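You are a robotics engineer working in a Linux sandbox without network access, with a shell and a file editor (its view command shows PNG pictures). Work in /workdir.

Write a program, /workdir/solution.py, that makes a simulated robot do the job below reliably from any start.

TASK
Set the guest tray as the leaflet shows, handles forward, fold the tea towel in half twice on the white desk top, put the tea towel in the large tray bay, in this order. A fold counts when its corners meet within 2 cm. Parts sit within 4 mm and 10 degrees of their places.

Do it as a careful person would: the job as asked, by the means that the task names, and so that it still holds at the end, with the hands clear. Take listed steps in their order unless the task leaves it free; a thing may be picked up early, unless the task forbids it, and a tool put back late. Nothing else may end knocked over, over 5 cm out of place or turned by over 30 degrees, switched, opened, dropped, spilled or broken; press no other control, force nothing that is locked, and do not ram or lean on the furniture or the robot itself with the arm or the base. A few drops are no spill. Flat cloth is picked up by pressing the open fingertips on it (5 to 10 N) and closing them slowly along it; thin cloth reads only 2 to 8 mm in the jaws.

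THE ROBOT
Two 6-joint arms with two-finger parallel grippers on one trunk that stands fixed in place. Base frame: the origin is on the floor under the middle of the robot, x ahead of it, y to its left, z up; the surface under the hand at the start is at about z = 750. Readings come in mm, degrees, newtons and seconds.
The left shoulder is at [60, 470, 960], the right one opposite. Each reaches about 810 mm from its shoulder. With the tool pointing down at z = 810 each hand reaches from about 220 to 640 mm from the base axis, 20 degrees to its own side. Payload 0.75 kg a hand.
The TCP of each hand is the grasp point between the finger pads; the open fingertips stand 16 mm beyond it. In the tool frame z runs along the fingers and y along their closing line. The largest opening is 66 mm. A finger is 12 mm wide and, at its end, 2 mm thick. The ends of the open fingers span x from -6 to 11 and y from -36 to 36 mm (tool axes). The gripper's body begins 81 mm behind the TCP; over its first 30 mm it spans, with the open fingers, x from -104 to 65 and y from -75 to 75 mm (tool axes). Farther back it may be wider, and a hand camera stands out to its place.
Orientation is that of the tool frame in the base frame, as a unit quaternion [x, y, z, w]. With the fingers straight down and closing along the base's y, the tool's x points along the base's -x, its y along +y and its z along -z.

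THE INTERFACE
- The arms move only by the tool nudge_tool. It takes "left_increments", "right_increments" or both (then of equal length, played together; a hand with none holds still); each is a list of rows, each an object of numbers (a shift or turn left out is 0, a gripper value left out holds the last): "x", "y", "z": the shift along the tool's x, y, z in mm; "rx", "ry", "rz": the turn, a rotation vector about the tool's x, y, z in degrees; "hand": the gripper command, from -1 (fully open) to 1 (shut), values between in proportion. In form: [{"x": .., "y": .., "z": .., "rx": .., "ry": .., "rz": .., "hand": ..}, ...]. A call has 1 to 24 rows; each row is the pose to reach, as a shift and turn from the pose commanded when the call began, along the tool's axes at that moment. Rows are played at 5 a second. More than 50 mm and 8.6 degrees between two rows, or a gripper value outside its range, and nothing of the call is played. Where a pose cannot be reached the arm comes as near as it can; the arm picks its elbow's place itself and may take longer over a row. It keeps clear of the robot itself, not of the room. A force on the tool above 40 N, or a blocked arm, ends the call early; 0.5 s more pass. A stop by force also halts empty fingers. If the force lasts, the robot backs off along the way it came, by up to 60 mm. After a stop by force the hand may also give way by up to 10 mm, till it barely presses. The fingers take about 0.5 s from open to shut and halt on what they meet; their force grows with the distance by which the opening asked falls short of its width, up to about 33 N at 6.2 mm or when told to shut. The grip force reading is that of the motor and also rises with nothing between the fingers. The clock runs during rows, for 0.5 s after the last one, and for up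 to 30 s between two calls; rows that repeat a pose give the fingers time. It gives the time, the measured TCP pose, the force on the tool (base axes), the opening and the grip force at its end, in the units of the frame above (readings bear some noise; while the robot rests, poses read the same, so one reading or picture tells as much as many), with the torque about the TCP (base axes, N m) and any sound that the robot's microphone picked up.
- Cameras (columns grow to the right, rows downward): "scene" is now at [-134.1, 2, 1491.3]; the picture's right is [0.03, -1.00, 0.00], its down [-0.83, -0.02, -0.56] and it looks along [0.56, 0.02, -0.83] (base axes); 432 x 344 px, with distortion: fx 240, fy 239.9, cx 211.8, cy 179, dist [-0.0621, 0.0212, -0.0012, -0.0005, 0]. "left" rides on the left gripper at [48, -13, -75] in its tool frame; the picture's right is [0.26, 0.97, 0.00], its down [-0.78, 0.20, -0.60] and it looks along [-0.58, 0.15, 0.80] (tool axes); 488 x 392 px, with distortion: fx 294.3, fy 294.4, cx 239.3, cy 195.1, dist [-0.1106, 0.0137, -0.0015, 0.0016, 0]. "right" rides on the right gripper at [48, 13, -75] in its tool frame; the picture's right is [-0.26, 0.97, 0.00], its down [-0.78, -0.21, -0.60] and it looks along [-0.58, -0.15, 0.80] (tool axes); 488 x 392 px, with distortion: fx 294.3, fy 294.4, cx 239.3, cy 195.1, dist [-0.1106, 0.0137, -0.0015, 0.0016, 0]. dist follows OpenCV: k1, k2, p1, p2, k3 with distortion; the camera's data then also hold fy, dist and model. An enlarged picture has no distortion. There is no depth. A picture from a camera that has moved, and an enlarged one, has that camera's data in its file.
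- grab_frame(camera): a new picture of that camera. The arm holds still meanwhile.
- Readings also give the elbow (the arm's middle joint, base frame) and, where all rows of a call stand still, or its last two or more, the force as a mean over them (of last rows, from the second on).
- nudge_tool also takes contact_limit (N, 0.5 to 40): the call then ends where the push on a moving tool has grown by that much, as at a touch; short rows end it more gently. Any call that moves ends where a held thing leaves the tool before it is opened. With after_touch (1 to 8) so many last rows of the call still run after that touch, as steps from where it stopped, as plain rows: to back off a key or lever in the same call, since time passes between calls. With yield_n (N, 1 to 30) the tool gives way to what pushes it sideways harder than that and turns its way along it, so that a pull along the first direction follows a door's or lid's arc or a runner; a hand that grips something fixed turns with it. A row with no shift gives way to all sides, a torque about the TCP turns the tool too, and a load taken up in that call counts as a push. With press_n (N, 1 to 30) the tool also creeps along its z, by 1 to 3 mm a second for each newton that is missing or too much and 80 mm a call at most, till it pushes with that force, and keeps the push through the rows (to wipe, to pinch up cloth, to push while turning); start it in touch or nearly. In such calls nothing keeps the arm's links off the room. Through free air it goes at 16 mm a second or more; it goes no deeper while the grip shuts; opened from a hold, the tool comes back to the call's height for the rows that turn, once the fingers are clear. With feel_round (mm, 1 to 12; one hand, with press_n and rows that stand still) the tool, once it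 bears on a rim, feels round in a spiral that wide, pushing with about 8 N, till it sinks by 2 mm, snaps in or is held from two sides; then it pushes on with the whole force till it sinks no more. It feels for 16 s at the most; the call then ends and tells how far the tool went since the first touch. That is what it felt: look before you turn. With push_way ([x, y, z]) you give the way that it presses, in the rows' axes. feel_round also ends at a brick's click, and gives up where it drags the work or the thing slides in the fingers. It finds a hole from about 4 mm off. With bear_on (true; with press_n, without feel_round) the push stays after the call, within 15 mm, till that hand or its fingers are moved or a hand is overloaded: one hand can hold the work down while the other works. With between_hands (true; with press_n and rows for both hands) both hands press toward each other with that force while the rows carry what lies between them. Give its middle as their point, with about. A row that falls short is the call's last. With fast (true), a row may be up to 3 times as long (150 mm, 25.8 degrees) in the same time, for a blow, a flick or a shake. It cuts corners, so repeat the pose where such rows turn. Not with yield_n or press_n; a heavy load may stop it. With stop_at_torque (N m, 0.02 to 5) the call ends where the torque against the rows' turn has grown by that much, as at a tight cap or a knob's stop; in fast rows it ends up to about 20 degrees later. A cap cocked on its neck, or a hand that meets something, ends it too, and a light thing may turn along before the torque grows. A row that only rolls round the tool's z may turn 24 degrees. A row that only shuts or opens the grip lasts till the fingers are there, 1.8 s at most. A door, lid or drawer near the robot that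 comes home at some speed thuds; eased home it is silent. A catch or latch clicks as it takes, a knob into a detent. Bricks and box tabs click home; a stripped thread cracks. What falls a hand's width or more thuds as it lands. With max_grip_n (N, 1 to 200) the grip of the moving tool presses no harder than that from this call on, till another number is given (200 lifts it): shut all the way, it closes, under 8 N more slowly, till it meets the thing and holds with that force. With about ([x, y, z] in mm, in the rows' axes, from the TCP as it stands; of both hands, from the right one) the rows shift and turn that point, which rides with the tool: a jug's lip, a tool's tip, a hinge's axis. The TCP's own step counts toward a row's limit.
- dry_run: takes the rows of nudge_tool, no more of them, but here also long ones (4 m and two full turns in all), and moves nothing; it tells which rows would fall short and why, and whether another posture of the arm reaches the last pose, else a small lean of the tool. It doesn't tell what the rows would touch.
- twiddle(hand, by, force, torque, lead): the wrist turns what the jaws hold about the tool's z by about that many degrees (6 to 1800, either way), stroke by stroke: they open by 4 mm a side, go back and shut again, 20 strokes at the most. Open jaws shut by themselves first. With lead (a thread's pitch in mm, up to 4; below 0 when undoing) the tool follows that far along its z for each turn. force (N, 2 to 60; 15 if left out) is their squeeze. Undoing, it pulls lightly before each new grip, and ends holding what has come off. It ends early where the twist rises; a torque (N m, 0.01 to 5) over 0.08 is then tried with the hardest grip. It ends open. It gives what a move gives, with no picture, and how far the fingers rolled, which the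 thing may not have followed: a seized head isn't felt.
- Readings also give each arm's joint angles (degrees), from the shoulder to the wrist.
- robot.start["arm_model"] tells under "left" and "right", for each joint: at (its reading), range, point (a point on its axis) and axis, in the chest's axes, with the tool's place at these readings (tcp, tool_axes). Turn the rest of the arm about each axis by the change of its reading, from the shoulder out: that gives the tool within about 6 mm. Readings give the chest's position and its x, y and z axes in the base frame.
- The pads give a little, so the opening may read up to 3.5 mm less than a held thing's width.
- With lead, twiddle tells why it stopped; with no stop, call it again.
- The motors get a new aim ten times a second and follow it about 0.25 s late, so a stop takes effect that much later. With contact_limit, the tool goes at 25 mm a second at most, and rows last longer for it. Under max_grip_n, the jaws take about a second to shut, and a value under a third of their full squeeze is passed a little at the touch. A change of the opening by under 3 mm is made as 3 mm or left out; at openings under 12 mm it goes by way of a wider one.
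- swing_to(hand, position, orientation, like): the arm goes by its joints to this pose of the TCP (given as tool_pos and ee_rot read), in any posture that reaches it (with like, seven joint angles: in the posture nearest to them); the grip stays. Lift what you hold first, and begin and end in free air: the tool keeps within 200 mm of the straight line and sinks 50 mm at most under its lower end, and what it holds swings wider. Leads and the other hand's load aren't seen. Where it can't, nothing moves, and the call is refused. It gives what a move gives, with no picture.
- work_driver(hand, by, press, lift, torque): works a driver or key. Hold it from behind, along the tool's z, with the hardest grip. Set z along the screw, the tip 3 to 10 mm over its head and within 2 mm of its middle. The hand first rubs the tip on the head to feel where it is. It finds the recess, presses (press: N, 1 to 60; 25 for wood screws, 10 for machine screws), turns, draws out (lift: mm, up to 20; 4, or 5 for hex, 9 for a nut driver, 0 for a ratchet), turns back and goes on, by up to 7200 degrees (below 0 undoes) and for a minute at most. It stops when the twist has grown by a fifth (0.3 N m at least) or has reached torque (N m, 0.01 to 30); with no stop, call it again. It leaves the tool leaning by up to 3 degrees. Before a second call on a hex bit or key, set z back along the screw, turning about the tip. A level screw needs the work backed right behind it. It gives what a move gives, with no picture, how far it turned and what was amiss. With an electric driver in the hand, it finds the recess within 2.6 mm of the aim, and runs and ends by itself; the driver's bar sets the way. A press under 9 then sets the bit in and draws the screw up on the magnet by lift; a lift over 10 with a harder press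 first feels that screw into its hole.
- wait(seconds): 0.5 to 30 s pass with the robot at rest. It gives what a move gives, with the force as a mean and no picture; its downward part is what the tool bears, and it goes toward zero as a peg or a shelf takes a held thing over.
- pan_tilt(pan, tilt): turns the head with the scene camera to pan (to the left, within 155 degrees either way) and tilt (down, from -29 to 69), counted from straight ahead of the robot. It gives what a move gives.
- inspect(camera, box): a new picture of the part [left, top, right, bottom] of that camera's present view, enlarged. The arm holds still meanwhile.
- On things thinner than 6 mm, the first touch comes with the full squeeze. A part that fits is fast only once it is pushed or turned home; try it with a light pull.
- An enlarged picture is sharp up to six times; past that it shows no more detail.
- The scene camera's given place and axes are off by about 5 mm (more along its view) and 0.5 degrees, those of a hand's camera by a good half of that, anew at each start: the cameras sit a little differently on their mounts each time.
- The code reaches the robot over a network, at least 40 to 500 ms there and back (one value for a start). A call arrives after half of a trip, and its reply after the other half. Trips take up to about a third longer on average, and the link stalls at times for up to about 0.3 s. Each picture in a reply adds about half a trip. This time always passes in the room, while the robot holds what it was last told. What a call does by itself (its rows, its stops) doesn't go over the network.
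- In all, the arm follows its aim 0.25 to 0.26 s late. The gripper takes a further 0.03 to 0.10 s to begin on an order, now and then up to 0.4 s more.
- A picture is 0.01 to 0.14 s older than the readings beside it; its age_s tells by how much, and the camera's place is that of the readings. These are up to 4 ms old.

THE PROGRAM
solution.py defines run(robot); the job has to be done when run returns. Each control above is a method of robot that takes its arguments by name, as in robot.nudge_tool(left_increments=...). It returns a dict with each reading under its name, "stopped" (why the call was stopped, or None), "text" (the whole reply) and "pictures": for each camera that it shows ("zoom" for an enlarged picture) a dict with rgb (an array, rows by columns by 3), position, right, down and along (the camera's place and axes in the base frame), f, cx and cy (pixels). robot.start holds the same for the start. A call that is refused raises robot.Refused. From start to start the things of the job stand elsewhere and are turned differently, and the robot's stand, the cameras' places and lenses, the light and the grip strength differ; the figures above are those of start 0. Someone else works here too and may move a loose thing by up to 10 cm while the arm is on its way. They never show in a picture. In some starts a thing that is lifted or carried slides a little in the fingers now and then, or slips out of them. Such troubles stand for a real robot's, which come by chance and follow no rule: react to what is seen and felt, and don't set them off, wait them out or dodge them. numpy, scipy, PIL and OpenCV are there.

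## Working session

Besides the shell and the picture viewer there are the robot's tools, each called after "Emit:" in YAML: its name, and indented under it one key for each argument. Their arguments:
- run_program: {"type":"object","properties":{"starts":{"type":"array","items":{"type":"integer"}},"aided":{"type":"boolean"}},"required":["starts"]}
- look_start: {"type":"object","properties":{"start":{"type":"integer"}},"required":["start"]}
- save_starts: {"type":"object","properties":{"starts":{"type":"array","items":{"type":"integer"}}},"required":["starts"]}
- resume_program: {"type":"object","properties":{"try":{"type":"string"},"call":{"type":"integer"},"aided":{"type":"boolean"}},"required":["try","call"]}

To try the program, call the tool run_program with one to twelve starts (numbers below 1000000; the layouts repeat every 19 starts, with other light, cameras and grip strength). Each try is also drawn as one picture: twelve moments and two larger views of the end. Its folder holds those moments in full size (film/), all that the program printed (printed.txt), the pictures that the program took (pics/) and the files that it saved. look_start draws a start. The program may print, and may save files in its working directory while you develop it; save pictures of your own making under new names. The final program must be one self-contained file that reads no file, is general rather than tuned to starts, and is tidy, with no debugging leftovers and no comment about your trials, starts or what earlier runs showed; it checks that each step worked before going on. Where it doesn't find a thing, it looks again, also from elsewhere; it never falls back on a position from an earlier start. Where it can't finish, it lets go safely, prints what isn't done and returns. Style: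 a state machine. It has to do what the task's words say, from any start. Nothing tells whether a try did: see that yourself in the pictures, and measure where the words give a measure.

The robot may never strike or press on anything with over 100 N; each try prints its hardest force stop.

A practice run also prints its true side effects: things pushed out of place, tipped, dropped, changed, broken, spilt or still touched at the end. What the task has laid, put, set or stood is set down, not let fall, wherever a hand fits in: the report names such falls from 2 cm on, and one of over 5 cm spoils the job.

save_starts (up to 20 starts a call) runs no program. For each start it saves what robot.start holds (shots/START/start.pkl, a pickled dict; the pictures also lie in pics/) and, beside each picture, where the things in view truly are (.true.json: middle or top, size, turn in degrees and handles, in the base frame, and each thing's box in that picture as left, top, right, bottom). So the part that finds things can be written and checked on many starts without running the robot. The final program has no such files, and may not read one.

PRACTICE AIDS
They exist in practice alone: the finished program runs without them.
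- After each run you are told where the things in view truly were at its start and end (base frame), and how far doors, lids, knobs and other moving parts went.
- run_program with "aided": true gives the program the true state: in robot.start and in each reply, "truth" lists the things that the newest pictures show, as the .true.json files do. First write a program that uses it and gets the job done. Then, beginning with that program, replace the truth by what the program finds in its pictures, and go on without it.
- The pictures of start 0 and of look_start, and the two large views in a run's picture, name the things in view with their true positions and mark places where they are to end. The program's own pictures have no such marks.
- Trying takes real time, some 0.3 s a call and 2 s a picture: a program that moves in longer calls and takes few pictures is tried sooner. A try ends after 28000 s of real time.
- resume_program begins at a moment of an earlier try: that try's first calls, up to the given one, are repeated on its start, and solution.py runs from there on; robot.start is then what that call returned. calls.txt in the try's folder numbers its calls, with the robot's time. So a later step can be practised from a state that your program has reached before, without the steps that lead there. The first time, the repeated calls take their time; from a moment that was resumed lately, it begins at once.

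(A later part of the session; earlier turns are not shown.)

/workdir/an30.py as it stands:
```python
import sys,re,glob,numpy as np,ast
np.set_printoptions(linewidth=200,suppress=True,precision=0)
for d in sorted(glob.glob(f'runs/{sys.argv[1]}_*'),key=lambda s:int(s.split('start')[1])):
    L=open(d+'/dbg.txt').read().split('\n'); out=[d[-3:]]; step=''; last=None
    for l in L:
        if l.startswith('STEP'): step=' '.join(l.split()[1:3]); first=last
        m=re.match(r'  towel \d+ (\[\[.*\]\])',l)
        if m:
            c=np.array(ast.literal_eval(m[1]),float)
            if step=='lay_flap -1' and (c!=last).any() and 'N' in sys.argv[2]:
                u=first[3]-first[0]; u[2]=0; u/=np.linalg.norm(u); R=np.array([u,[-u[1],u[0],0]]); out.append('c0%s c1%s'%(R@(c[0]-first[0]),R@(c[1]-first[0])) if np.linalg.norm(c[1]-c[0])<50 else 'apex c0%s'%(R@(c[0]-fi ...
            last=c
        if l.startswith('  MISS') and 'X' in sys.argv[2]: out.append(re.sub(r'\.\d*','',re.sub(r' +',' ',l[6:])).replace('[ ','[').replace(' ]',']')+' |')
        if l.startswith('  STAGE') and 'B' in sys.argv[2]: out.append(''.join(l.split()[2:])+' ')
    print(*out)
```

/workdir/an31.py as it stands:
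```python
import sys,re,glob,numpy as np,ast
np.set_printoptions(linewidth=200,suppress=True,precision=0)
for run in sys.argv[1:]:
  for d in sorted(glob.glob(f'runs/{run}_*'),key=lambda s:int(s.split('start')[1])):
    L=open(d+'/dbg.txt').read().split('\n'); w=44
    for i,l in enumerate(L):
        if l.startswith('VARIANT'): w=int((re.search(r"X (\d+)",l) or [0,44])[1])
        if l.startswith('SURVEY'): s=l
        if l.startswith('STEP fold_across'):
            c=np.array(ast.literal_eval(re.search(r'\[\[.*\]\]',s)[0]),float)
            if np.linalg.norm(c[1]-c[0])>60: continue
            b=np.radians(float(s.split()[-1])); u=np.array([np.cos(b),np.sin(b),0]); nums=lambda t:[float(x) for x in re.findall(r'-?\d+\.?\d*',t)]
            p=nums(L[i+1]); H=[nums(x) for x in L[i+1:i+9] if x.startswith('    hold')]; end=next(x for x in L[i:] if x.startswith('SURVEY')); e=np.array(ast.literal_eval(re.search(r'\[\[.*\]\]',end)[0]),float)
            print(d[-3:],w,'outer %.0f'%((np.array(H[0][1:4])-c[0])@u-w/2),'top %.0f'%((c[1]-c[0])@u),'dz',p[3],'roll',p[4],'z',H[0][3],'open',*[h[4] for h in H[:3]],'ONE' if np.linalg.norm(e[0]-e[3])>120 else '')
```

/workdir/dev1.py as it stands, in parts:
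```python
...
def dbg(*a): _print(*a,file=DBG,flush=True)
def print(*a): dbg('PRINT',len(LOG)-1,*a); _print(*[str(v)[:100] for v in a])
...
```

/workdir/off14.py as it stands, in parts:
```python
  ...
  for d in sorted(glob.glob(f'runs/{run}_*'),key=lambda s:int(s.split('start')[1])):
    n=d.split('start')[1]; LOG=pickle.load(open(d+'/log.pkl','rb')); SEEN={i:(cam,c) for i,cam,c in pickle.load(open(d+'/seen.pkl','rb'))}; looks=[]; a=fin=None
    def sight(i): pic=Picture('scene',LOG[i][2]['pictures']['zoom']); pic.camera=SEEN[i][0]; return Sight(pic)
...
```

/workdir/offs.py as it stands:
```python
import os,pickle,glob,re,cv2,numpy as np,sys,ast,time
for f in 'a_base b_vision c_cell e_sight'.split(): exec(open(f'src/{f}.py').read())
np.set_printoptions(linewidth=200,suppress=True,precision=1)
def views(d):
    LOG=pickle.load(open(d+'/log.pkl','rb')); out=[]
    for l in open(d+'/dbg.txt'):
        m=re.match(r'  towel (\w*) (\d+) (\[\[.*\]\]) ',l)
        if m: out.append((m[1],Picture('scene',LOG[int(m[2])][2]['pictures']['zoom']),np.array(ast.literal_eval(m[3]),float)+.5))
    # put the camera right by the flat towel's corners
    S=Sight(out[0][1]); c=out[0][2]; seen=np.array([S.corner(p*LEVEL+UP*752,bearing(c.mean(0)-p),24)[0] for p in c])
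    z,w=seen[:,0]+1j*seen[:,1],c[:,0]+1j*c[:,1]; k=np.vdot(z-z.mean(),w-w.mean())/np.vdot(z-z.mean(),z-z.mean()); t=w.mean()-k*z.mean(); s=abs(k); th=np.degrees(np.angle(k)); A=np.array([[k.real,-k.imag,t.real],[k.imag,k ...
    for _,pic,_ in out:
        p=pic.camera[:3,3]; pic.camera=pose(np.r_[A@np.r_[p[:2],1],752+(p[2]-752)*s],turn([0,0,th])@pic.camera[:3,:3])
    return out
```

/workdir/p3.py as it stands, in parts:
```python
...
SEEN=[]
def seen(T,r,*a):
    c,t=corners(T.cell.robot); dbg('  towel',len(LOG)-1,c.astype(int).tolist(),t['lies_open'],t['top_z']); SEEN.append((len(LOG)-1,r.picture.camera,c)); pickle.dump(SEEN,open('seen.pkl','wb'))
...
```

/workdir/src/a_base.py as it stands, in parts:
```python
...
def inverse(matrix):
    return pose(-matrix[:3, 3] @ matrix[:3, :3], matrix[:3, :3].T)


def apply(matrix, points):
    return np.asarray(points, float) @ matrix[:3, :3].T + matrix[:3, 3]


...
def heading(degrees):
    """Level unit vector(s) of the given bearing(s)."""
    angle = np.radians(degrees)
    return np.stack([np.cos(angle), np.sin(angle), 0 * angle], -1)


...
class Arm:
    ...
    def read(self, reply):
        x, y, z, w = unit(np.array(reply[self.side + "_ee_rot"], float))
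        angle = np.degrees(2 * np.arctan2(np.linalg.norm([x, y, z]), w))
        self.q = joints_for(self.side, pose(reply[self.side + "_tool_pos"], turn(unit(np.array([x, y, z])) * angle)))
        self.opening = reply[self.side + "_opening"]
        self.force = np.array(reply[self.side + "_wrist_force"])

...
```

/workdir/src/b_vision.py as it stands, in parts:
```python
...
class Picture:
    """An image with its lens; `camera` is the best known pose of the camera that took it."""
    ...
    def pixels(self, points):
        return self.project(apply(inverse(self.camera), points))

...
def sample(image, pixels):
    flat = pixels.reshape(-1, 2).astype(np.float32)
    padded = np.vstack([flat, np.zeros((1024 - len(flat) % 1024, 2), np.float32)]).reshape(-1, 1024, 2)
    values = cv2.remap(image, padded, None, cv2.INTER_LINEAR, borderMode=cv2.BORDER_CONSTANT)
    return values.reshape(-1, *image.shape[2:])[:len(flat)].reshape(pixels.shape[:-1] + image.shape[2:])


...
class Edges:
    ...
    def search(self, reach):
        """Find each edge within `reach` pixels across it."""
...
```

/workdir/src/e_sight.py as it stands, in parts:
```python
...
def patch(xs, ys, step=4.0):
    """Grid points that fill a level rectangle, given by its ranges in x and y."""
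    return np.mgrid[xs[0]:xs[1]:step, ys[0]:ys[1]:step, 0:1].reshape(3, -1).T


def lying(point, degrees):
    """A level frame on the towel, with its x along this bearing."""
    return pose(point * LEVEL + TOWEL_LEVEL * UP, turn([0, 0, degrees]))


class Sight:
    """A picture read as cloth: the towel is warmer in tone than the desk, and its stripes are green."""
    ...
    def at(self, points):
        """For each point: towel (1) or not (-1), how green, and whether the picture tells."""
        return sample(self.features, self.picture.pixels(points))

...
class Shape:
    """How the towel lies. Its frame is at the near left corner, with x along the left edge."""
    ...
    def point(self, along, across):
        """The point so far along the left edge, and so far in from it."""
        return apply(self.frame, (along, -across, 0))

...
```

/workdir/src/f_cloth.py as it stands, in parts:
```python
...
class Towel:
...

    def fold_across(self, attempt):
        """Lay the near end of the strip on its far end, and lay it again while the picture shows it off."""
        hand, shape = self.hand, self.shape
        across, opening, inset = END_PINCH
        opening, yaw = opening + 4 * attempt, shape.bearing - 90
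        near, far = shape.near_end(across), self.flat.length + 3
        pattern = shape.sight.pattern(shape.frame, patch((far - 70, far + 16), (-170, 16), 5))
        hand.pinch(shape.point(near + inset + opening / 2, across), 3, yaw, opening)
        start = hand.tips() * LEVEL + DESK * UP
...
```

```bash
cd /workdir; python3 cmp4.py 036; python3 an31.py 036; python3 an30.py 036 X; python3 an35.py 036; S=1.5 python3 sv2.py 036 F,X,C,B
```

```text
437/0 3 74 B 54 | sl 411x299/1.00 M/2.2 -207,-183 N/2.2 (12,-4) F/2.0 (17,-3)(1,-8) X/3.2 (50,-24)(41,-26)(1,-7)=55/57 cuff (51,-21)(42,-24)(2,-7)=55/57 cuff (51,-21)(42,-24)(2,-7)=55/57 cuff (52,-21)(43,-22)(2,-6)=56/57 B/6.5 (40,-1)(41,1)(0,-2)=41/41
438/1 14 84 B 54 | M/2.0 -206,-178 N/2.3 (7,-9) F/1.8 (11,-7)(2,-1) X/7.2 (3,-8)(6,-11)(2,0)=12/19 B/6.5 (1,-4)(3,-9)(0,1)=10/15
439/2 3 94 B 64 | M/2.2 -207,-180 N/2.5 (9,-12) F/1.7 (11,-8)(2,1) X/6.7 (5,-7)(4,-16)(1,1)=17/17 B/6.7 (-3,-8)(3,-16)(1,1)=17/17
440/3 14 74 B 64 | M/2.0 -210,-181 N/2.0 (7,-13) F/1.8 (13,-9)(1,-1) X/3.1 (-4,6)(-3,-1)(0,1)=8/19 B/6.6 (-2,9)(-2,-1)(1,2)=10/17
441/4 3 84 B 54 | M/2.0 -209,-181 N/2.0 (2,-14) F/1.8 (10,-9)(-6,0) X/3.2 (-1,1)(6,-3)(-3,1)=10/22 B !slip (-2,1)(4,-5)(-4,0)=9/22 B/5.0 (-13,11)(-9,3)(-12,9)=17/26
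443/6 14 94 B 54 | M/2.2 -212,-182 N/2.5 (12,-8) F/1.8 (17,-2)(-21,-13) X/6.5 (1,5)(-6,5)(-10,-8)=17/27 B/7.2 (2,12)(-3,12)(-1,3)=12/19
444/7 3 74 B 64 | M/1.9 -210,-185 N/1.9 (5,-11) F/2.0 (13,-5)(4,-5) X/3.5 (11,1)(4,-4)(2,-3)=11/12 B/6.2 (-1,7)(-1,-2)(0,-1)=9/12
446/9 14 84 B 64 | sl 412x299/1.00 M/2.3 -210,-180 N/2.3 (15,-6) F/2.3 (17,-6)(-3,-9) X/3.0 (-52,-16)(14,-5)(2,-4)=66/67 cuff (27,-3)(14,-5)(2,-4)=27/28 B/6.2 (18,12)(22,9)(3,-2)=23/24
448/11 3 94 B 54 | M/2.1 -206,-182 N/2.3 (7,-7) F/1.9 (10,-6)(-1,8) X/6.3 (1,11)(-2,5)(-2,10)=11/18 B/4.2 (-13,17)(-9,8)(-10,13)=21/25
449/12 14 74 B 54 | M/2.1 -209,-184 N/1.8 (10,-5) F/1.6 (13,-5)(0,0) X/5.8 (9,-2)(7,-7)(0,0)=9/15 B/6.9 (10,2)(13,-3)(1,0)=13/15
451/14 3 84 B 64 | M/2.0 -208,-182 N/2.2 (10,-14) F/2.2 (16,-10)(-6,-8) X/6.1 (-26,6)(-28,-11)(-8,-6)=30/37 cuff (-26,6)(-28,-11)(-8,-6)=30/37 cuff (-24,6)(-28,-12)(-9,-6)=30/36 cuff (-24,5)(-28,-12)(-9,-7)=30/36 B/6.3 (-20,8)(-24,-12)(-5,-3)=26/34
455/18 14 94 B 64 | M/2.1 -211,-182 N/1.8 (13,-9) F/2.1 (14,-8)(1,-1) X/3.1 (3,-4)(1,-11)(0,-2)=11/17 B/6.8 (0,0)(-1,-11)(0,0)=11/17
437 44 outer -4 top 17 dz -0.9 roll 2.0 z 752.0 open 3.2 3.2 3.2 
438 44 outer -2 top 11 dz -2.1 roll 1.8 z 751.5 open 7.2 3.1 3.1 
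439 44 outer -8 top 11 dz -1.8 roll 2.0 z 752.1 open 6.7 3.1 3.1 
440 44 outer -1 top 13 dz -2.1 roll 1.9 z 751.4 open 3.1 2.9 2.9 
441 44 outer -4 top 10 dz -1.3 roll 1.5 z 752.4 open 3.2 3.2 3.2 
443 44 outer 5 top 17 dz -0.8 roll 2.0 z 753.1 open 6.5 3.6 3.6 
444 44 outer -0 top 13 dz -2.5 roll 1.7 z 751.1 open 3.5 3.4 3.4 
446 44 outer 0 top 17 dz -0.0 roll 1.9 z 752.9 open 3.0 3.0 3.0 
448 44 outer -6 top 10 dz -2.0 roll 2.0 z 751.5 open 6.3 3.1 3.1 
449 44 outer -6 top 13 dz -1.8 roll 1.5 z 751.8 open 5.8 2.8 2.8 
451 44 outer -11 top 16 dz -2.0 roll 1.7 z 751.7 open 6.1 3.2 3.2 
455 44 outer -10 top 14 dz -2.7 roll 1.7 z 750.8 open 3.1 2.9 2.9 
437  [-19 5] drag -1 c3 [5 -4] |  [-17 7] drag -3 c3 [6 -4] |  [2 0] drag -4 c3 [6 -4] |
438  [-2 -5] drag 1 c3 [0 -5] |
439  [-13 4] drag 2 c3 [6 -0] |  [-6 -0] drag 1 c3 [5 0] |
440  [-5 1] drag -2 c3 [-1 -9] |
441  [-5 -2] drag 2 c3 [1 -9] |
443  [-3 4] drag 7 c3 [1 -17] |
444  [7 -9] drag -3 c3 [0 -3] |  [4 3] drag -2 c3 [1 -2] |
446  [15 -3] drag 0 c3 [-1 -0] |  [15 -0] drag 0 c3 [-2 0] |  [15 -0] drag 0 c3 [-1 0] |
448  [-5 5] drag -3 c3 [7 -13] |
449  [-1 0] drag -1 c3 [0 -0] |
451  [-3 4] drag -4 c3 [9 -11] |
455  [0 -3] drag 1 c3 [5 -3] |
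437 3 74 top 13 | c3 (1,-11) (0,0) (5,2) c0 (1,-9) (0,9) (7,2) | flap (-153,-182) grip (6,18) end (-12,-15) c2 (0,-8)
438 14 8 top 13 | c3 (1,-9) (0,0) (5,1) c0 (-1,-3) (1,11) (7,3) | flap (-164,-175) grip (12,13) end (-9,-15) c2 (2,-1)
439 3 94 top 12 | c3 (3,-11) (-1,-2) (2,0) c0 (0,-6) (1,16) (4,2) | flap (-160,-176) grip (8,12) end (-16,-15) c2 (2,1)
440 14 7 top 13 | c3 (2,-13) (-2,-2) (11,3) c0 (-1,-3) (1,15) (12,3) | flap (-169,-173) grip (14,13) end (-6,-14) c2 (1,-1)
441 3 84 top 15 | c3 (2,-11) (-1,-1) (5,2) c0 (0,-4) (0,14) (5,1) | flap (-164,-174) grip (10,11) end (-11,-15) c2 (-6,0)
443 14 9 top 24 | c3 (2,-10) (0,-1) (10,1) c0 (0,-4) (1,9) (12,4) | flap (-172,-178) grip (16,14) end (-4,-10) c2 (-22,-12)
444 3 74 top 17 | c3 (4,-14) (-1,0) (4,2) c0 (0,-5) (1,10) (5,2) | flap (-173,-182) grip (10,15) end (-8,-14) c2 (4,-5)
446 14 8 top 14 | c3 (0,-8) (0,-1) (7,4) c0 (0,-6) (0,13) (10,2) | flap (-158,-179) grip (10,10) end (-12,-22) c2 (-4,-9)
448 3 94 top 26 | c3 (2,-11) (-1,-2) (6,-7) c0 (-1,-3) (2,14) (6,4) | flap (-175,-175) grip (9,12) end (-13,-6) c2 (-1,8)
449 14 7 top 12 | c3 (2,-12) (-1,-1) (7,3) c0 (-1,-9) (0,12) (9,3) | flap (-157,-181) grip (8,10) end (-12,-17) c2 (0,0)
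451 3 84 top 17 | c3 (2,-13) (-1,-1) (3,-1) c0 (0,-5) (0,14) (6,4) | flap (-167,-177) grip (7,19) end (-17,-7) c2 (-7,-7)
455 14 9 top 14 | c3 (1,-10) (-1,-1) (3,-1) c0 (-1,-4) (0,13) (5,2) | flap (-165,-177) grip (6,12) end (-15,-13) c2 (1,-1)
```

View /workdir/v/a.png

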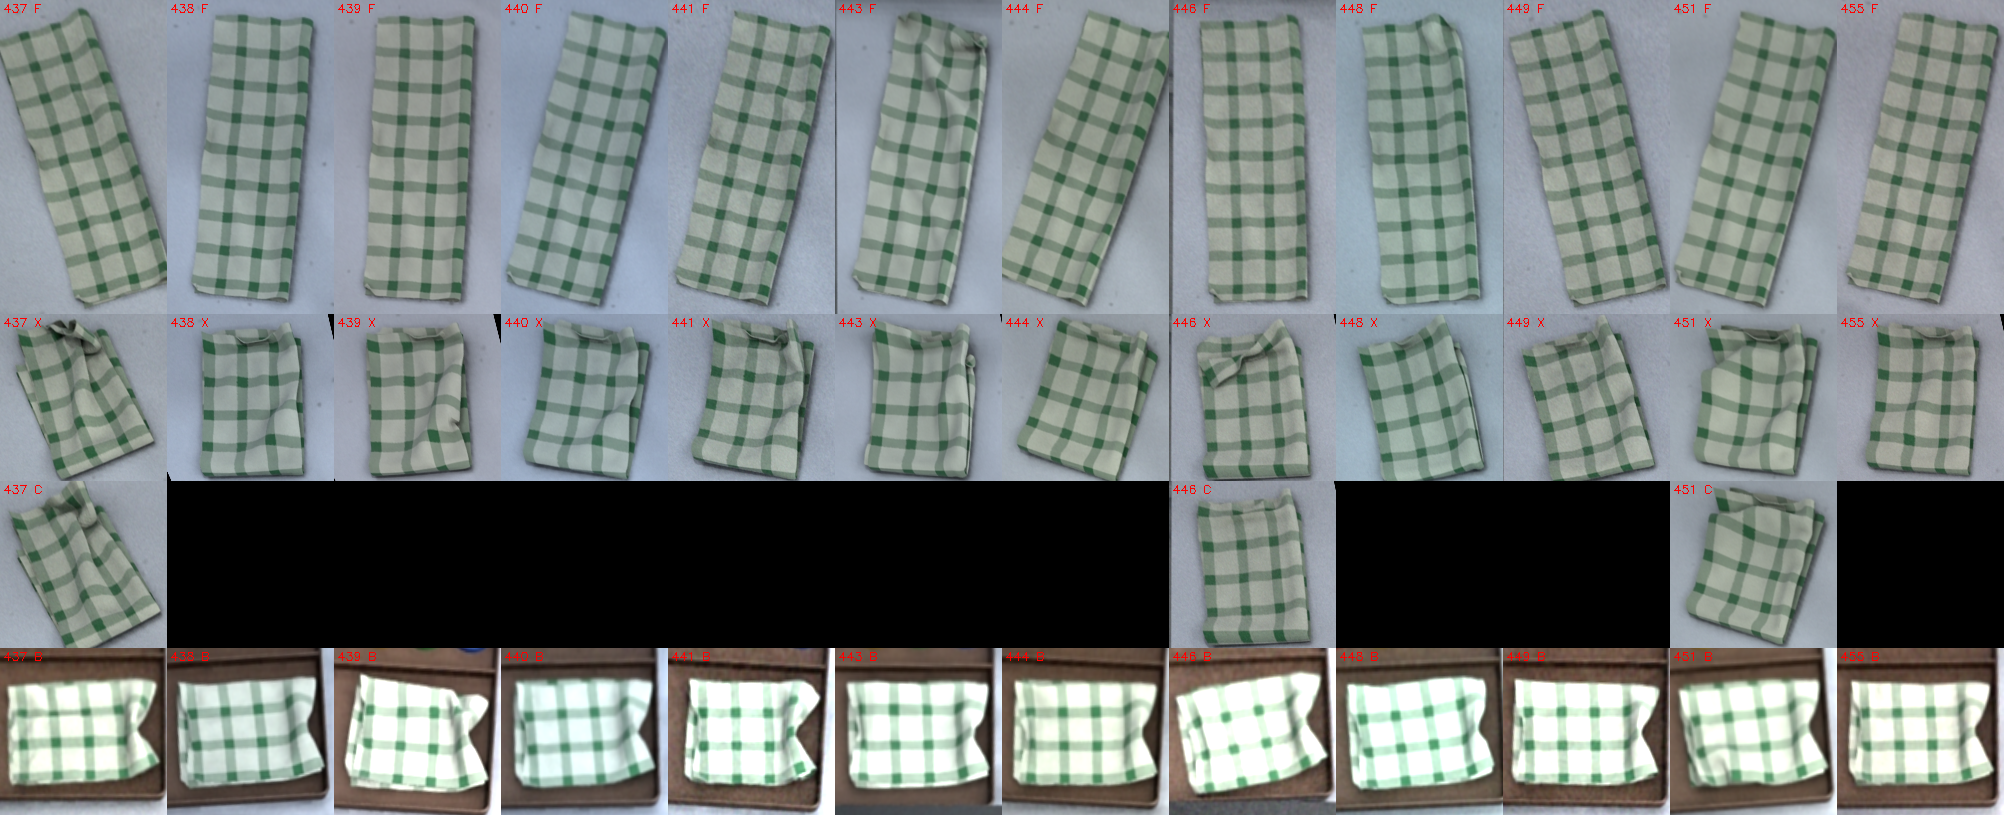

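```bash
cd /workdir && cat > sv6.py <<'E'
# sv6.py RUN starts: all pictures of the last fold_across, in the strip's frame
exec(open('offs.py').read())
rows=[]; run=sys.argv[1]; S=float(os.environ.get('S',1.2))
for n in sys.argv[2:]:
    d=f'runs/{run}_start{n}'
    LOG=pickle.load(open(d+'/log.pkl','rb')); SEEN={i:(cam,c) for i,cam,c in pickle.load(open(d+'/seen.pkl','rb'))}; ims=[]; step=''; idx=[]
    for l in open(d+'/dbg.txt'):
        if l.startswith('STEP'):
            step=l.split()[1]
            if step=='fold_across': idx=[last]; bear=sb
        if l.startswith('  towel'):
            last=int(l.split()[1])
            if step=='fold_across': idx.append(last)
        if l.startswith('SURVEY'): sb=float(l.split()[-1])
    idx=idx[:-2]+idx[-1:]
    m=SEEN[idx[0]][1][3]-200*heading(bear)-70*heading(bear+90); H=440
    for i in idx[1:]:
        pic=Picture('scene',LOG[i][2]['pictures']['zoom']); pic.camera,c=SEEN[i]
        s,t=np.meshgrid(np.arange(H/2,-H/2+40,-S),np.arange(125,-125,-S),indexing='ij'); pts=m+s[...,None]*heading(bear)+t[...,None]*heading(bear+90); pts[...,2]=758
        rgb=sample(pic.rgb,pic.pixels(pts)); im=np.clip(rgb*150/np.median(rgb),0,255).astype(np.uint8)[:,:,::-1].copy(); cv2.putText(im,f'{n} {i}',(3,12),0,.4,(0,0,255),1)
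        for j,p in enumerate(c):
            o=pic.camera[:3,3]; p=o+(p-o)*(758-o[2])/(p[2]-o[2]); q=(int((125-(p-m)@heading(bear+90))/S),int((H/2-(p-m)@heading(bear))/S)); cv2.circle(im,q,2,[(0,0,255),(255,0,0),(0,160,255),(255,0,255)][j],-1)
        ims.append(im)
    rows+=ims
k=9; rows+=[rows[0]*0]*(-len(rows)%k) if len(rows)>k else []
cv2.imwrite('v/a.png',np.vstack([np.hstack(rows[i:i+k]) for i in range(0,len(rows),k)]))
E
python3 sv6.py 036 437 446 451; for n in 437 446 449 438; do echo $n; sed -n '/STEP fold_across/,/SURVEY/p' runs/036_start$n/dbg.txt | grep "hold\|match" | cut -c5-60 | tr '\n' ';' ; echo; done
```

```text
437
hold 90 [320.8 428.6 752. ] 3.2;hold 91 [319.8 432.5 822.9] 3.2;hold 92 [345.6 437.6 966.3] 3.2;match [-135.1  -34.3] 4.8 fit 0.76;hold 95 [548.3 501.9 767.2] 3.2;match [20.4  5. ] 0.5 fit 0.76;hold 98 [345.9 436.8 969.7] 3.2;match [-155.3  -47.3] 6.5 fit 0.68;hold 101 [526.9 491.1 768.7] 3.2;match [20.1  7.5] 0.7 fit 0.79;hold 104 [345.3 434.8 969.3] 3.2;match [-155.3  -47.3] 6.5 fit 0.67;hold 107 [531.4 486.2 769.6] 3.2;match [1.8 0.5] 2.7 fit 0.81;
446
hold 91 [319.2 440.5 752.9] 3.0;hold 92 [320.7 443.  823.7] 3.0;hold 93 [342.8 441.6 968.7] 3.0;match [-136.2  -10.9] 1.8 fit 0.91;hold 96 [554.1 452.2 767.2] 3.0;match [-15.6  -3. ] 0.5 fit 0.89;hold 99 [343.7 442.8 970.6] 3.0;match [-137.3   -6.8] 1.0 fit 0.89;hold 102 [552.  452.9 768.5] 3.0;match [-15.4  -0. ] -0.5 fit 0.89;hold 105 [344.  440.8 971. ] 3.0;match [-137.6   -8.5] 1.3 fit 0.89;hold 108 [553.1 453.1 768.9] 3.0;match [-15.7  -0.5] -0.3 fit 0.90;
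449
hold 78 [327.6 460.5 751.8] 5.8;hold 79 [330.2 465.1 823.2] 2.8;hold 80 [350.  466.7 971.5] 2.8;match [-127.3    1.3] 0.3 fit 0.86;hold 83 [569.8 520.2 766.8] 2.8;match [2.8 0.9] -1.5 fit 0.86;
438
hold 77 [334.8 444.1 751.5] 7.2;hold 78 [337.8 443.8 824.4] 3.1;hold 79 [358.4 444.5 969.5] 3.1;match [-131.8  -39.9] 5.8 fit 0.97;hold 82 [582.1 423.4 766.9] 3.1;match [ 1.5 -5.5] 1.3 fit 0.82;Traceback (most recent call last):
  File "/workdir/sv6.py", line 14, in <module>
    if l.startswith('SURVEY'): sb=float(l.split()[-1])
                                  ~~~~~^^^^^^^^^^^^^^^
ValueError: could not convert string to float: 'BAY'
```

```bash
cd /workdir && sed -i "s/if l.startswith('SURVEY'): sb=/if l.startswith('SURVEY') and 'BAY' not in l: sb=/" sv6.py; python3 sv6.py 036 437 446 451
```

```text
(no output)
```

View /workdir/v/a.png

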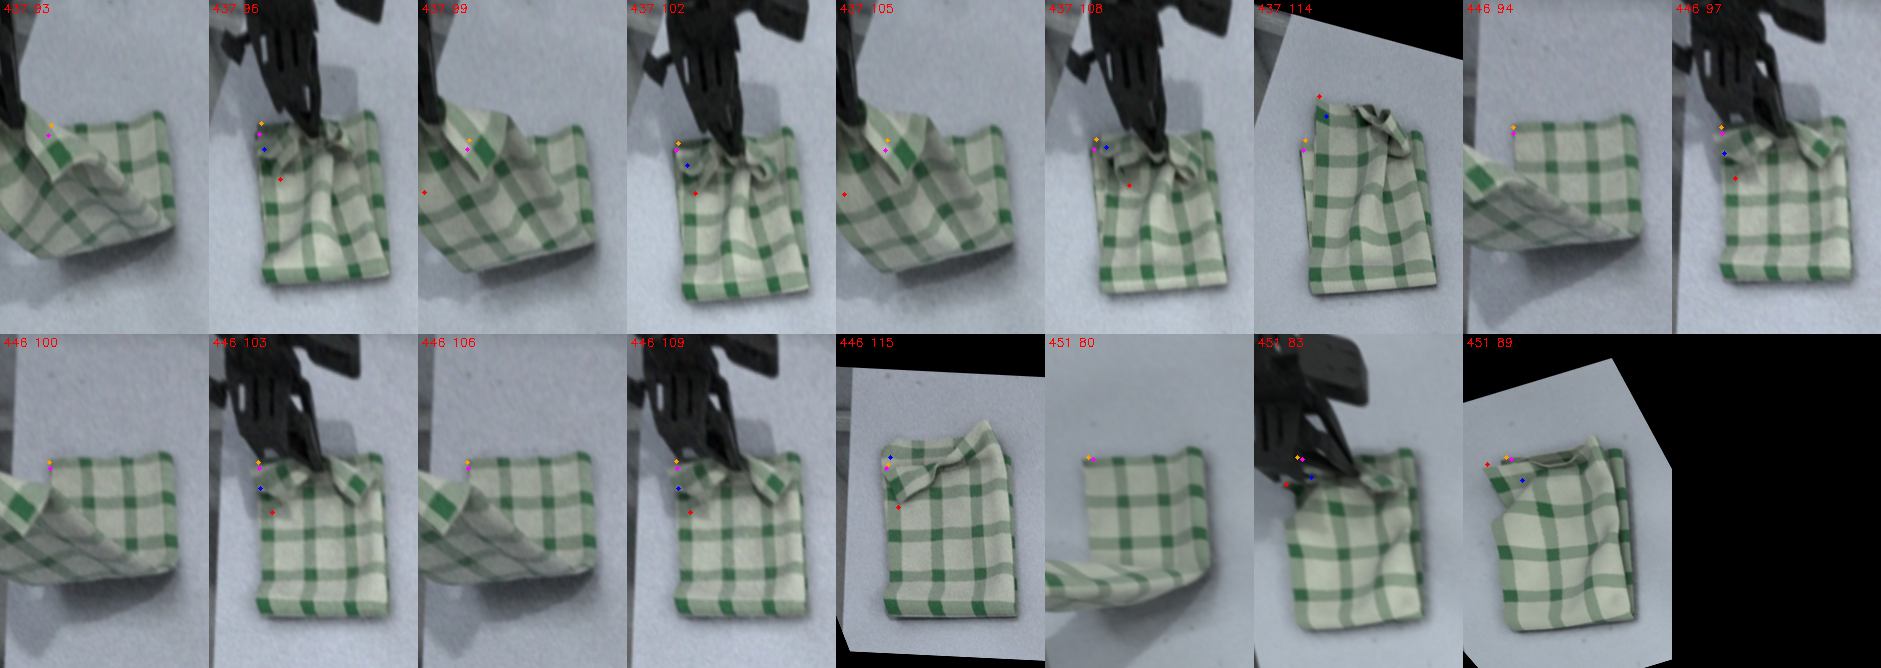

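```bash
cd /workdir && cat > an36.py <<'E'
import sys,re,glob,numpy as np,ast
nums=lambda t:[float(x) for x in re.findall(r'-?\d+\.?\d*',t)]
R=[]
for run in sys.argv[1:]:
  for d in sorted(glob.glob(f'runs/{run}_*'),key=lambda s:int(s.split('start')[1])):
    L=open(d+'/dbg.txt').read().split('\n'); var=[l for l in L if l.startswith('VARIANT')][0][8:]
    I=[i for i,l in enumerate(L) if l.startswith('STEP fold_across')]
    if not I: continue
    i=I[-1]; s=[l for l in L[:i] if l.startswith('SURVEY')][-1]; cor=lambda l:np.array(ast.literal_eval(re.search(r'\[\[.*\]\]',l)[0]),float); c=cor(s)
    u=(c[3]-c[0])*[1,1,0]; u/=np.linalg.norm(u)
    H=[np.array(nums(x)[1:4]) for x in L[i:] if x.startswith('    hold')]; T=[cor(x) for x in L[i:] if x.startswith('  towel')]; M=[nums(x) for x in L[i:] if x.startswith('  MISS')]
    if not M: continue
    fin=[cor(l) for l in L[i:] if l.startswith('SURVEY')]; fin=fin[-2] if len(fin)>1 else fin[-1]
    R.append((M[0][0],d[5:8],d[-3:],len(I),var,'grip %d'%((H[0]-c[3])@u),'peak %d z %d'%((H[2]-T[0][3])@u,H[2][2]-750),'end %d z %d'%((H[3]-T[1][3])@u,H[3][2]-750),'drag %d'%M[0][2],'n',len(M),'c0 %d'%((fin[0]-fin[3])@u)))
for r in sorted(R): print(*r)
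E
python3 an36.py 034 035 036
```

```text
-19.4 036 437 1 3 74 B 54 grip -395 peak -233 z 216 end -23 z 17 drag -1 n 3 c0 53
-16.4 034 402 1 0 A 1 grip -386 peak -237 z 216 end -20 z 16 drag 0 n 2 c0 7
-13.4 036 439 1 3 94 B 64 grip -397 peak -242 z 221 end -23 z 18 drag 2 n 2 c0 5
-10.1 034 407 1 0 A 1 grip -392 peak -242 z 217 end -33 z 19 drag 8 n 3 c0 2
-9.8 035 419 2 135 B 30 grip -388 peak -249 z 214 end -28 z 18 drag 0 n 2 c0 0
-8.8 035 429 2 150 B 44 grip -387 peak -246 z 214 end -28 z 18 drag 2 n 1 c0 2
-8.2 035 428 1 135 B 30 grip -396 peak -248 z 219 end -30 z 16 drag 3 n 1 c0 -12
-7.8 034 401 3 34 A 1 grip -391 peak -238 z 216 end -37 z 18 drag -6 n 3 c0 43
-6.8 034 411 2 34 A 1 grip -384 peak -225 z 217 end -37 z 18 drag 2 n 3 c0 51
-5.8 036 448 1 3 94 B 54 grip -397 peak -241 z 220 end -23 z 19 drag -3 n 1 c0 0
-5.6 036 440 1 14 74 B 64 grip -390 peak -235 z 221 end -19 z 17 drag -2 n 1 c0 -4
-5.6 036 441 1 3 84 B 54 grip -394 peak -237 z 223 end -15 z 17 drag 2 n 1 c0 -2
-3.8 035 420 3 150 B 44 grip -390 peak -249 z 210 end -34 z 18 drag 4 n 1 c0 12
-3.8 036 443 1 14 94 B 54 grip -384 peak -237 z 220 end -16 z 16 drag 7 n 1 c0 1
-3.5 035 418 1 118 B 44 grip -396 peak -257 z 216 end -39 z 18 drag -3 n 1 c0 -4
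-3.1 036 451 1 3 84 B 64 grip -398 peak -247 z 219 end -28 z 16 drag -4 n 1 c0 -24
-2.8 034 399 1 0 A 1 grip -389 peak -245 z 217 end -35 z 18 drag 13 n 1 c0 3
-2.5 036 438 1 14 84 B 54 grip -393 peak -238 z 219 end -15 z 16 drag 1 n 1 c0 3
-1.8 035 430 1 118 B 30 grip -390 peak -247 z 217 end -25 z 20 drag -3 n 1 c0 0
-1.8 036 449 1 14 74 B 54 grip -395 peak -246 z 221 end -21 z 16 drag -1 n 1 c0 8
-1.5 034 413 1 0 A 0 grip -392 peak -246 z 217 end -40 z 18 drag 6 n 1 c0 3
-0.4 035 422 1 135 B 44 grip -393 peak -250 z 220 end -30 z 17 drag -2 n 1 c0 2
0.1 036 455 1 14 94 B 64 grip -400 peak -237 z 221 end -16 z 15 drag 1 n 1 c0 3
0.5 035 432 1 135 B 44 grip -395 peak -247 z 218 end -31 z 17 drag 2 n 2 c0 8
0.6 034 408 1 18 A 1 grip -390 peak -243 z 218 end -28 z 18 drag 1 n 1 c0 12
1.2 035 425 1 118 B 44 grip -393 peak -243 z 218 end -30 z 17 drag -1 n 1 c0 10
1.6 034 414 1 18 A 1 grip -396 peak -243 z 215 end -30 z 18 drag 0 n 1 c0 6
2.2 035 424 1 150 B 30 grip -388 peak -243 z 218 end -28 z 17 drag 2 n 1 c0 6
3.5 035 421 1 118 B 30 grip -384 peak -234 z 217 end -21 z 16 drag -6 n 1 c0 2
3.6 034 400 1 18 A 0 grip -389 peak -244 z 218 end -31 z 17 drag -1 n 1 c0 5
4.3 034 405 1 18 A 1 grip -392 peak -238 z 218 end -30 z 16 drag 0 n 2 c0 6
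5.0 035 433 1 150 B 30 grip -394 peak -246 z 218 end -28 z 19 drag -3 n 1 c0 6
7.2 036 444 1 3 74 B 64 grip -391 peak -237 z 220 end -26 z 16 drag -3 n 2 c0 11
15.6 036 446 1 14 84 B 64 grip -390 peak -232 z 218 end -22 z 17 drag 0 n 3 c0 26
21.9 034 406 1 34 A 0 grip -394 peak -245 z 216 end -30 z 17 drag 0 n 2 c0 9
22.8 034 417 1 34 A 1 grip -391 peak -239 z 217 end -29 z 17 drag 0 n 3 c0 18
```

```bash
cd /workdir && cat offs.py | head -20; cat > an37.py <<'E'
exec(open('/workdir/offs.py').read())
import re
nums=lambda t:[float(x) for x in re.findall(r'-?\d+\.?\d*',t)]
O=[]
for run in sys.argv[1:]:
  for d in sorted(glob.glob(f'/workdir/runs/{run}_*')):
    LOG=pickle.load(open(d+'/log.pkl','rb')); SEEN={i:(cam,c) for i,cam,c in pickle.load(open(d+'/seen.pkl','rb'))}; idx=[]
    def sight(i):
        pic=Picture('scene',LOG[i][2]['pictures']['zoom']); pic.camera,c=SEEN[i]; return Sight(pic),c
    L=open(d+'/dbg.txt').read().split('\n')
    for k,l in enumerate(L):
        if l.startswith('SURVEY'): idx.append(int(l.split()[1]))
        if l.startswith('STEP fold_across'): break
    (s0,c0),(s1,c1)=sight(idx[-2]),sight(idx[-1]); a,b=Shape(s0),Shape(s1); T=inverse(b.frame)
    e=apply(T,a.point(a.length,0)); c3,c2=apply(T,c1[3]),apply(T,c1[2])
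    out=[]
    for k,l in enumerate(L):
        if l.startswith('  towel'): last=int(l.split()[1])
        if l.startswith('  MISS'):
            s,c=sight(last); m=nums(l); u=b.along
            f=lying(c[3]-m[4]*u-m[5]*b.left,b.bearing); cloth=s.at(apply(f,patch((-260,-150),(-120,-30),1)))[:,0].reshape(110,-1).mean(1)
            out.append((int(np.flatnonzero(cloth>0).min(initial=109))-260,round(m[0]+m[2])))
    O.append((c3[1],c2[1],e[1])); print(d[-3:],'c3 %.0f c2 %.0f before %.0f'%O[-1],out)
O=np.array(O); mid=(O[:,0]+O[:,1])/2
for g in (0,.5,.75,1): print(g,'c3',(O[:,0]-g*O[:,2]).mean().round(1),(O[:,0]-g*O[:,2]).std().round(1),'mid',(mid-g*O[:,2]).mean().round(1),(mid-g*O[:,2]).std().round(1))
E
python3 an37.py 034 035 036
```

```text
import os,pickle,glob,re,cv2,numpy as np,sys,ast,time
for f in 'a_base b_vision c_cell e_sight'.split(): exec(open(f'src/{f}.py').read())
np.set_printoptions(linewidth=200,suppress=True,precision=1)
def views(d):
    LOG=pickle.load(open(d+'/log.pkl','rb')); out=[]
    for l in open(d+'/dbg.txt'):
        m=re.match(r'  towel (\w*) (\d+) (\[\[.*\]\]) ',l)
        if m: out.append((m[1],Picture('scene',LOG[int(m[2])][2]['pictures']['zoom']),np.array(ast.literal_eval(m[3]),float)+.5))
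    # put the camera right by the flat towel's corners
    S=Sight(out[0][1]); c=out[0][2]; seen=np.array([S.corner(p*LEVEL+UP*752,bearing(c.mean(0)-p),24)[0] for p in c])
    z,w=seen[:,0]+1j*seen[:,1],c[:,0]+1j*c[:,1]; k=np.vdot(z-z.mean(),w-w.mean())/np.vdot(z-z.mean(),z-z.mean()); t=w.mean()-k*z.mean(); s=abs(k); th=np.degrees(np.angle(k)); A=np.array([[k.real,-k.imag,t.real],[k.imag,k.real,t.imag]])
    for _,pic,_ in out:
        p=pic.camera[:3,3]; pic.camera=pose(np.r_[A@np.r_[p[:2],1],752+(p[2]-752)*s],turn([0,0,th])@pic.camera[:3,:3])
    return out
399 c3 -8 c2 -18 before 6 [(-182, 10)]
400 c3 -3 c2 -12 before -4 [(-189, 3)]
401 c3 1 c2 -4 before 3 [(-177, -14), (-175, -18), (-170, -8)]
402 c3 -2 c2 -6 before 2 [(-194, -16), (-178, 6)]
405 c3 -2 c2 -14 before 2 [(-184, 4), (-186, 2)]
406 c3 -12 c2 -20 before 0 [(-181, 22), (-188, 2)]
407 c3 -8 c2 -10 before -0 [(-192, -2), (-181, 9), (-172, 18)]
408 c3 -1 c2 -7 before -0 [(-189, 2)]
411 c3 1 c2 -2 before 2 [(-170, -5), (-165, 2), (-164, -3)]
413 c3 -1 c2 -8 before 3 [(-186, 4)]
414 c3 -20 c2 -13 before -2 [(-187, 2)]
417 c3 7 c2 1 before 1 [(-178, 23), (-181, 5), (-185, 3)]
418 c3 -9 c2 -1 before -5 [(-189, -6)]
419 c3 2 c2 -6 before 3 [(-191, -10), (-192, -10)]
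420 c3 6 c2 -17 before 1 [(-185, 0)]
421 c3 -21 c2 -24 before -9 [(-192, -2)]
422 c3 -22 c2 -13 before -5 [(-189, -2)]
424 c3 3 c2 -7 before -0 [(-192, 4)]
425 c3 -8 c2 -7 before -9 [(-197, 0)]
428 c3 -8 c2 -8 before -4 [(-188, -5)]
429 c3 -3 c2 -12 before -1 [(-193, -7)]
430 c3 -2 c2 -5 before 0 [(-184, -5)]
432 c3 -6 c2 -10 before 5 [(-188, 2), (-187, 2)]
433 c3 -17 c2 -15 before -4 [(-188, 2)]
437 c3 -3 c2 -10 before -0 [(-174, -20), (-173, -20), (-164, -2)]
438 c3 -5 c2 -6 before -4 [(-184, -2)]
439 c3 -1 c2 -0 before -2 [(-188, -11), (-184, -6)]
440 c3 -8 c2 -8 before -5 [(-190, -8)]
441 c3 -10 c2 -10 before -9 [(-187, -4)]
443 c3 -18 c2 -30 before -13 [(-184, 3)]
444 c3 -3 c2 -8 before -0 [(-188, 4), (-189, 2)]
446 c3 2 c2 -7 before -3 [(-181, 16), (-181, 15), (-180, 16)]
448 c3 -11 c2 -3 before -3 [(-187, -9)]
449 c3 -1 c2 -1 before -4 [(-191, -3)]
451 c3 -11 c2 -19 before -2 [(-192, -7)]
455 c3 -4 c2 -5 before -3 [(-184, 1)]
0 c3 -5.8 7.3 mid -7.7 6.3
0.5 c3 -4.9 6.4 mid -6.8 5.6
0.75 c3 -4.4 6.1 mid -6.4 5.5
1 c3 -4.0 6.1 mid -6.0 5.6
```

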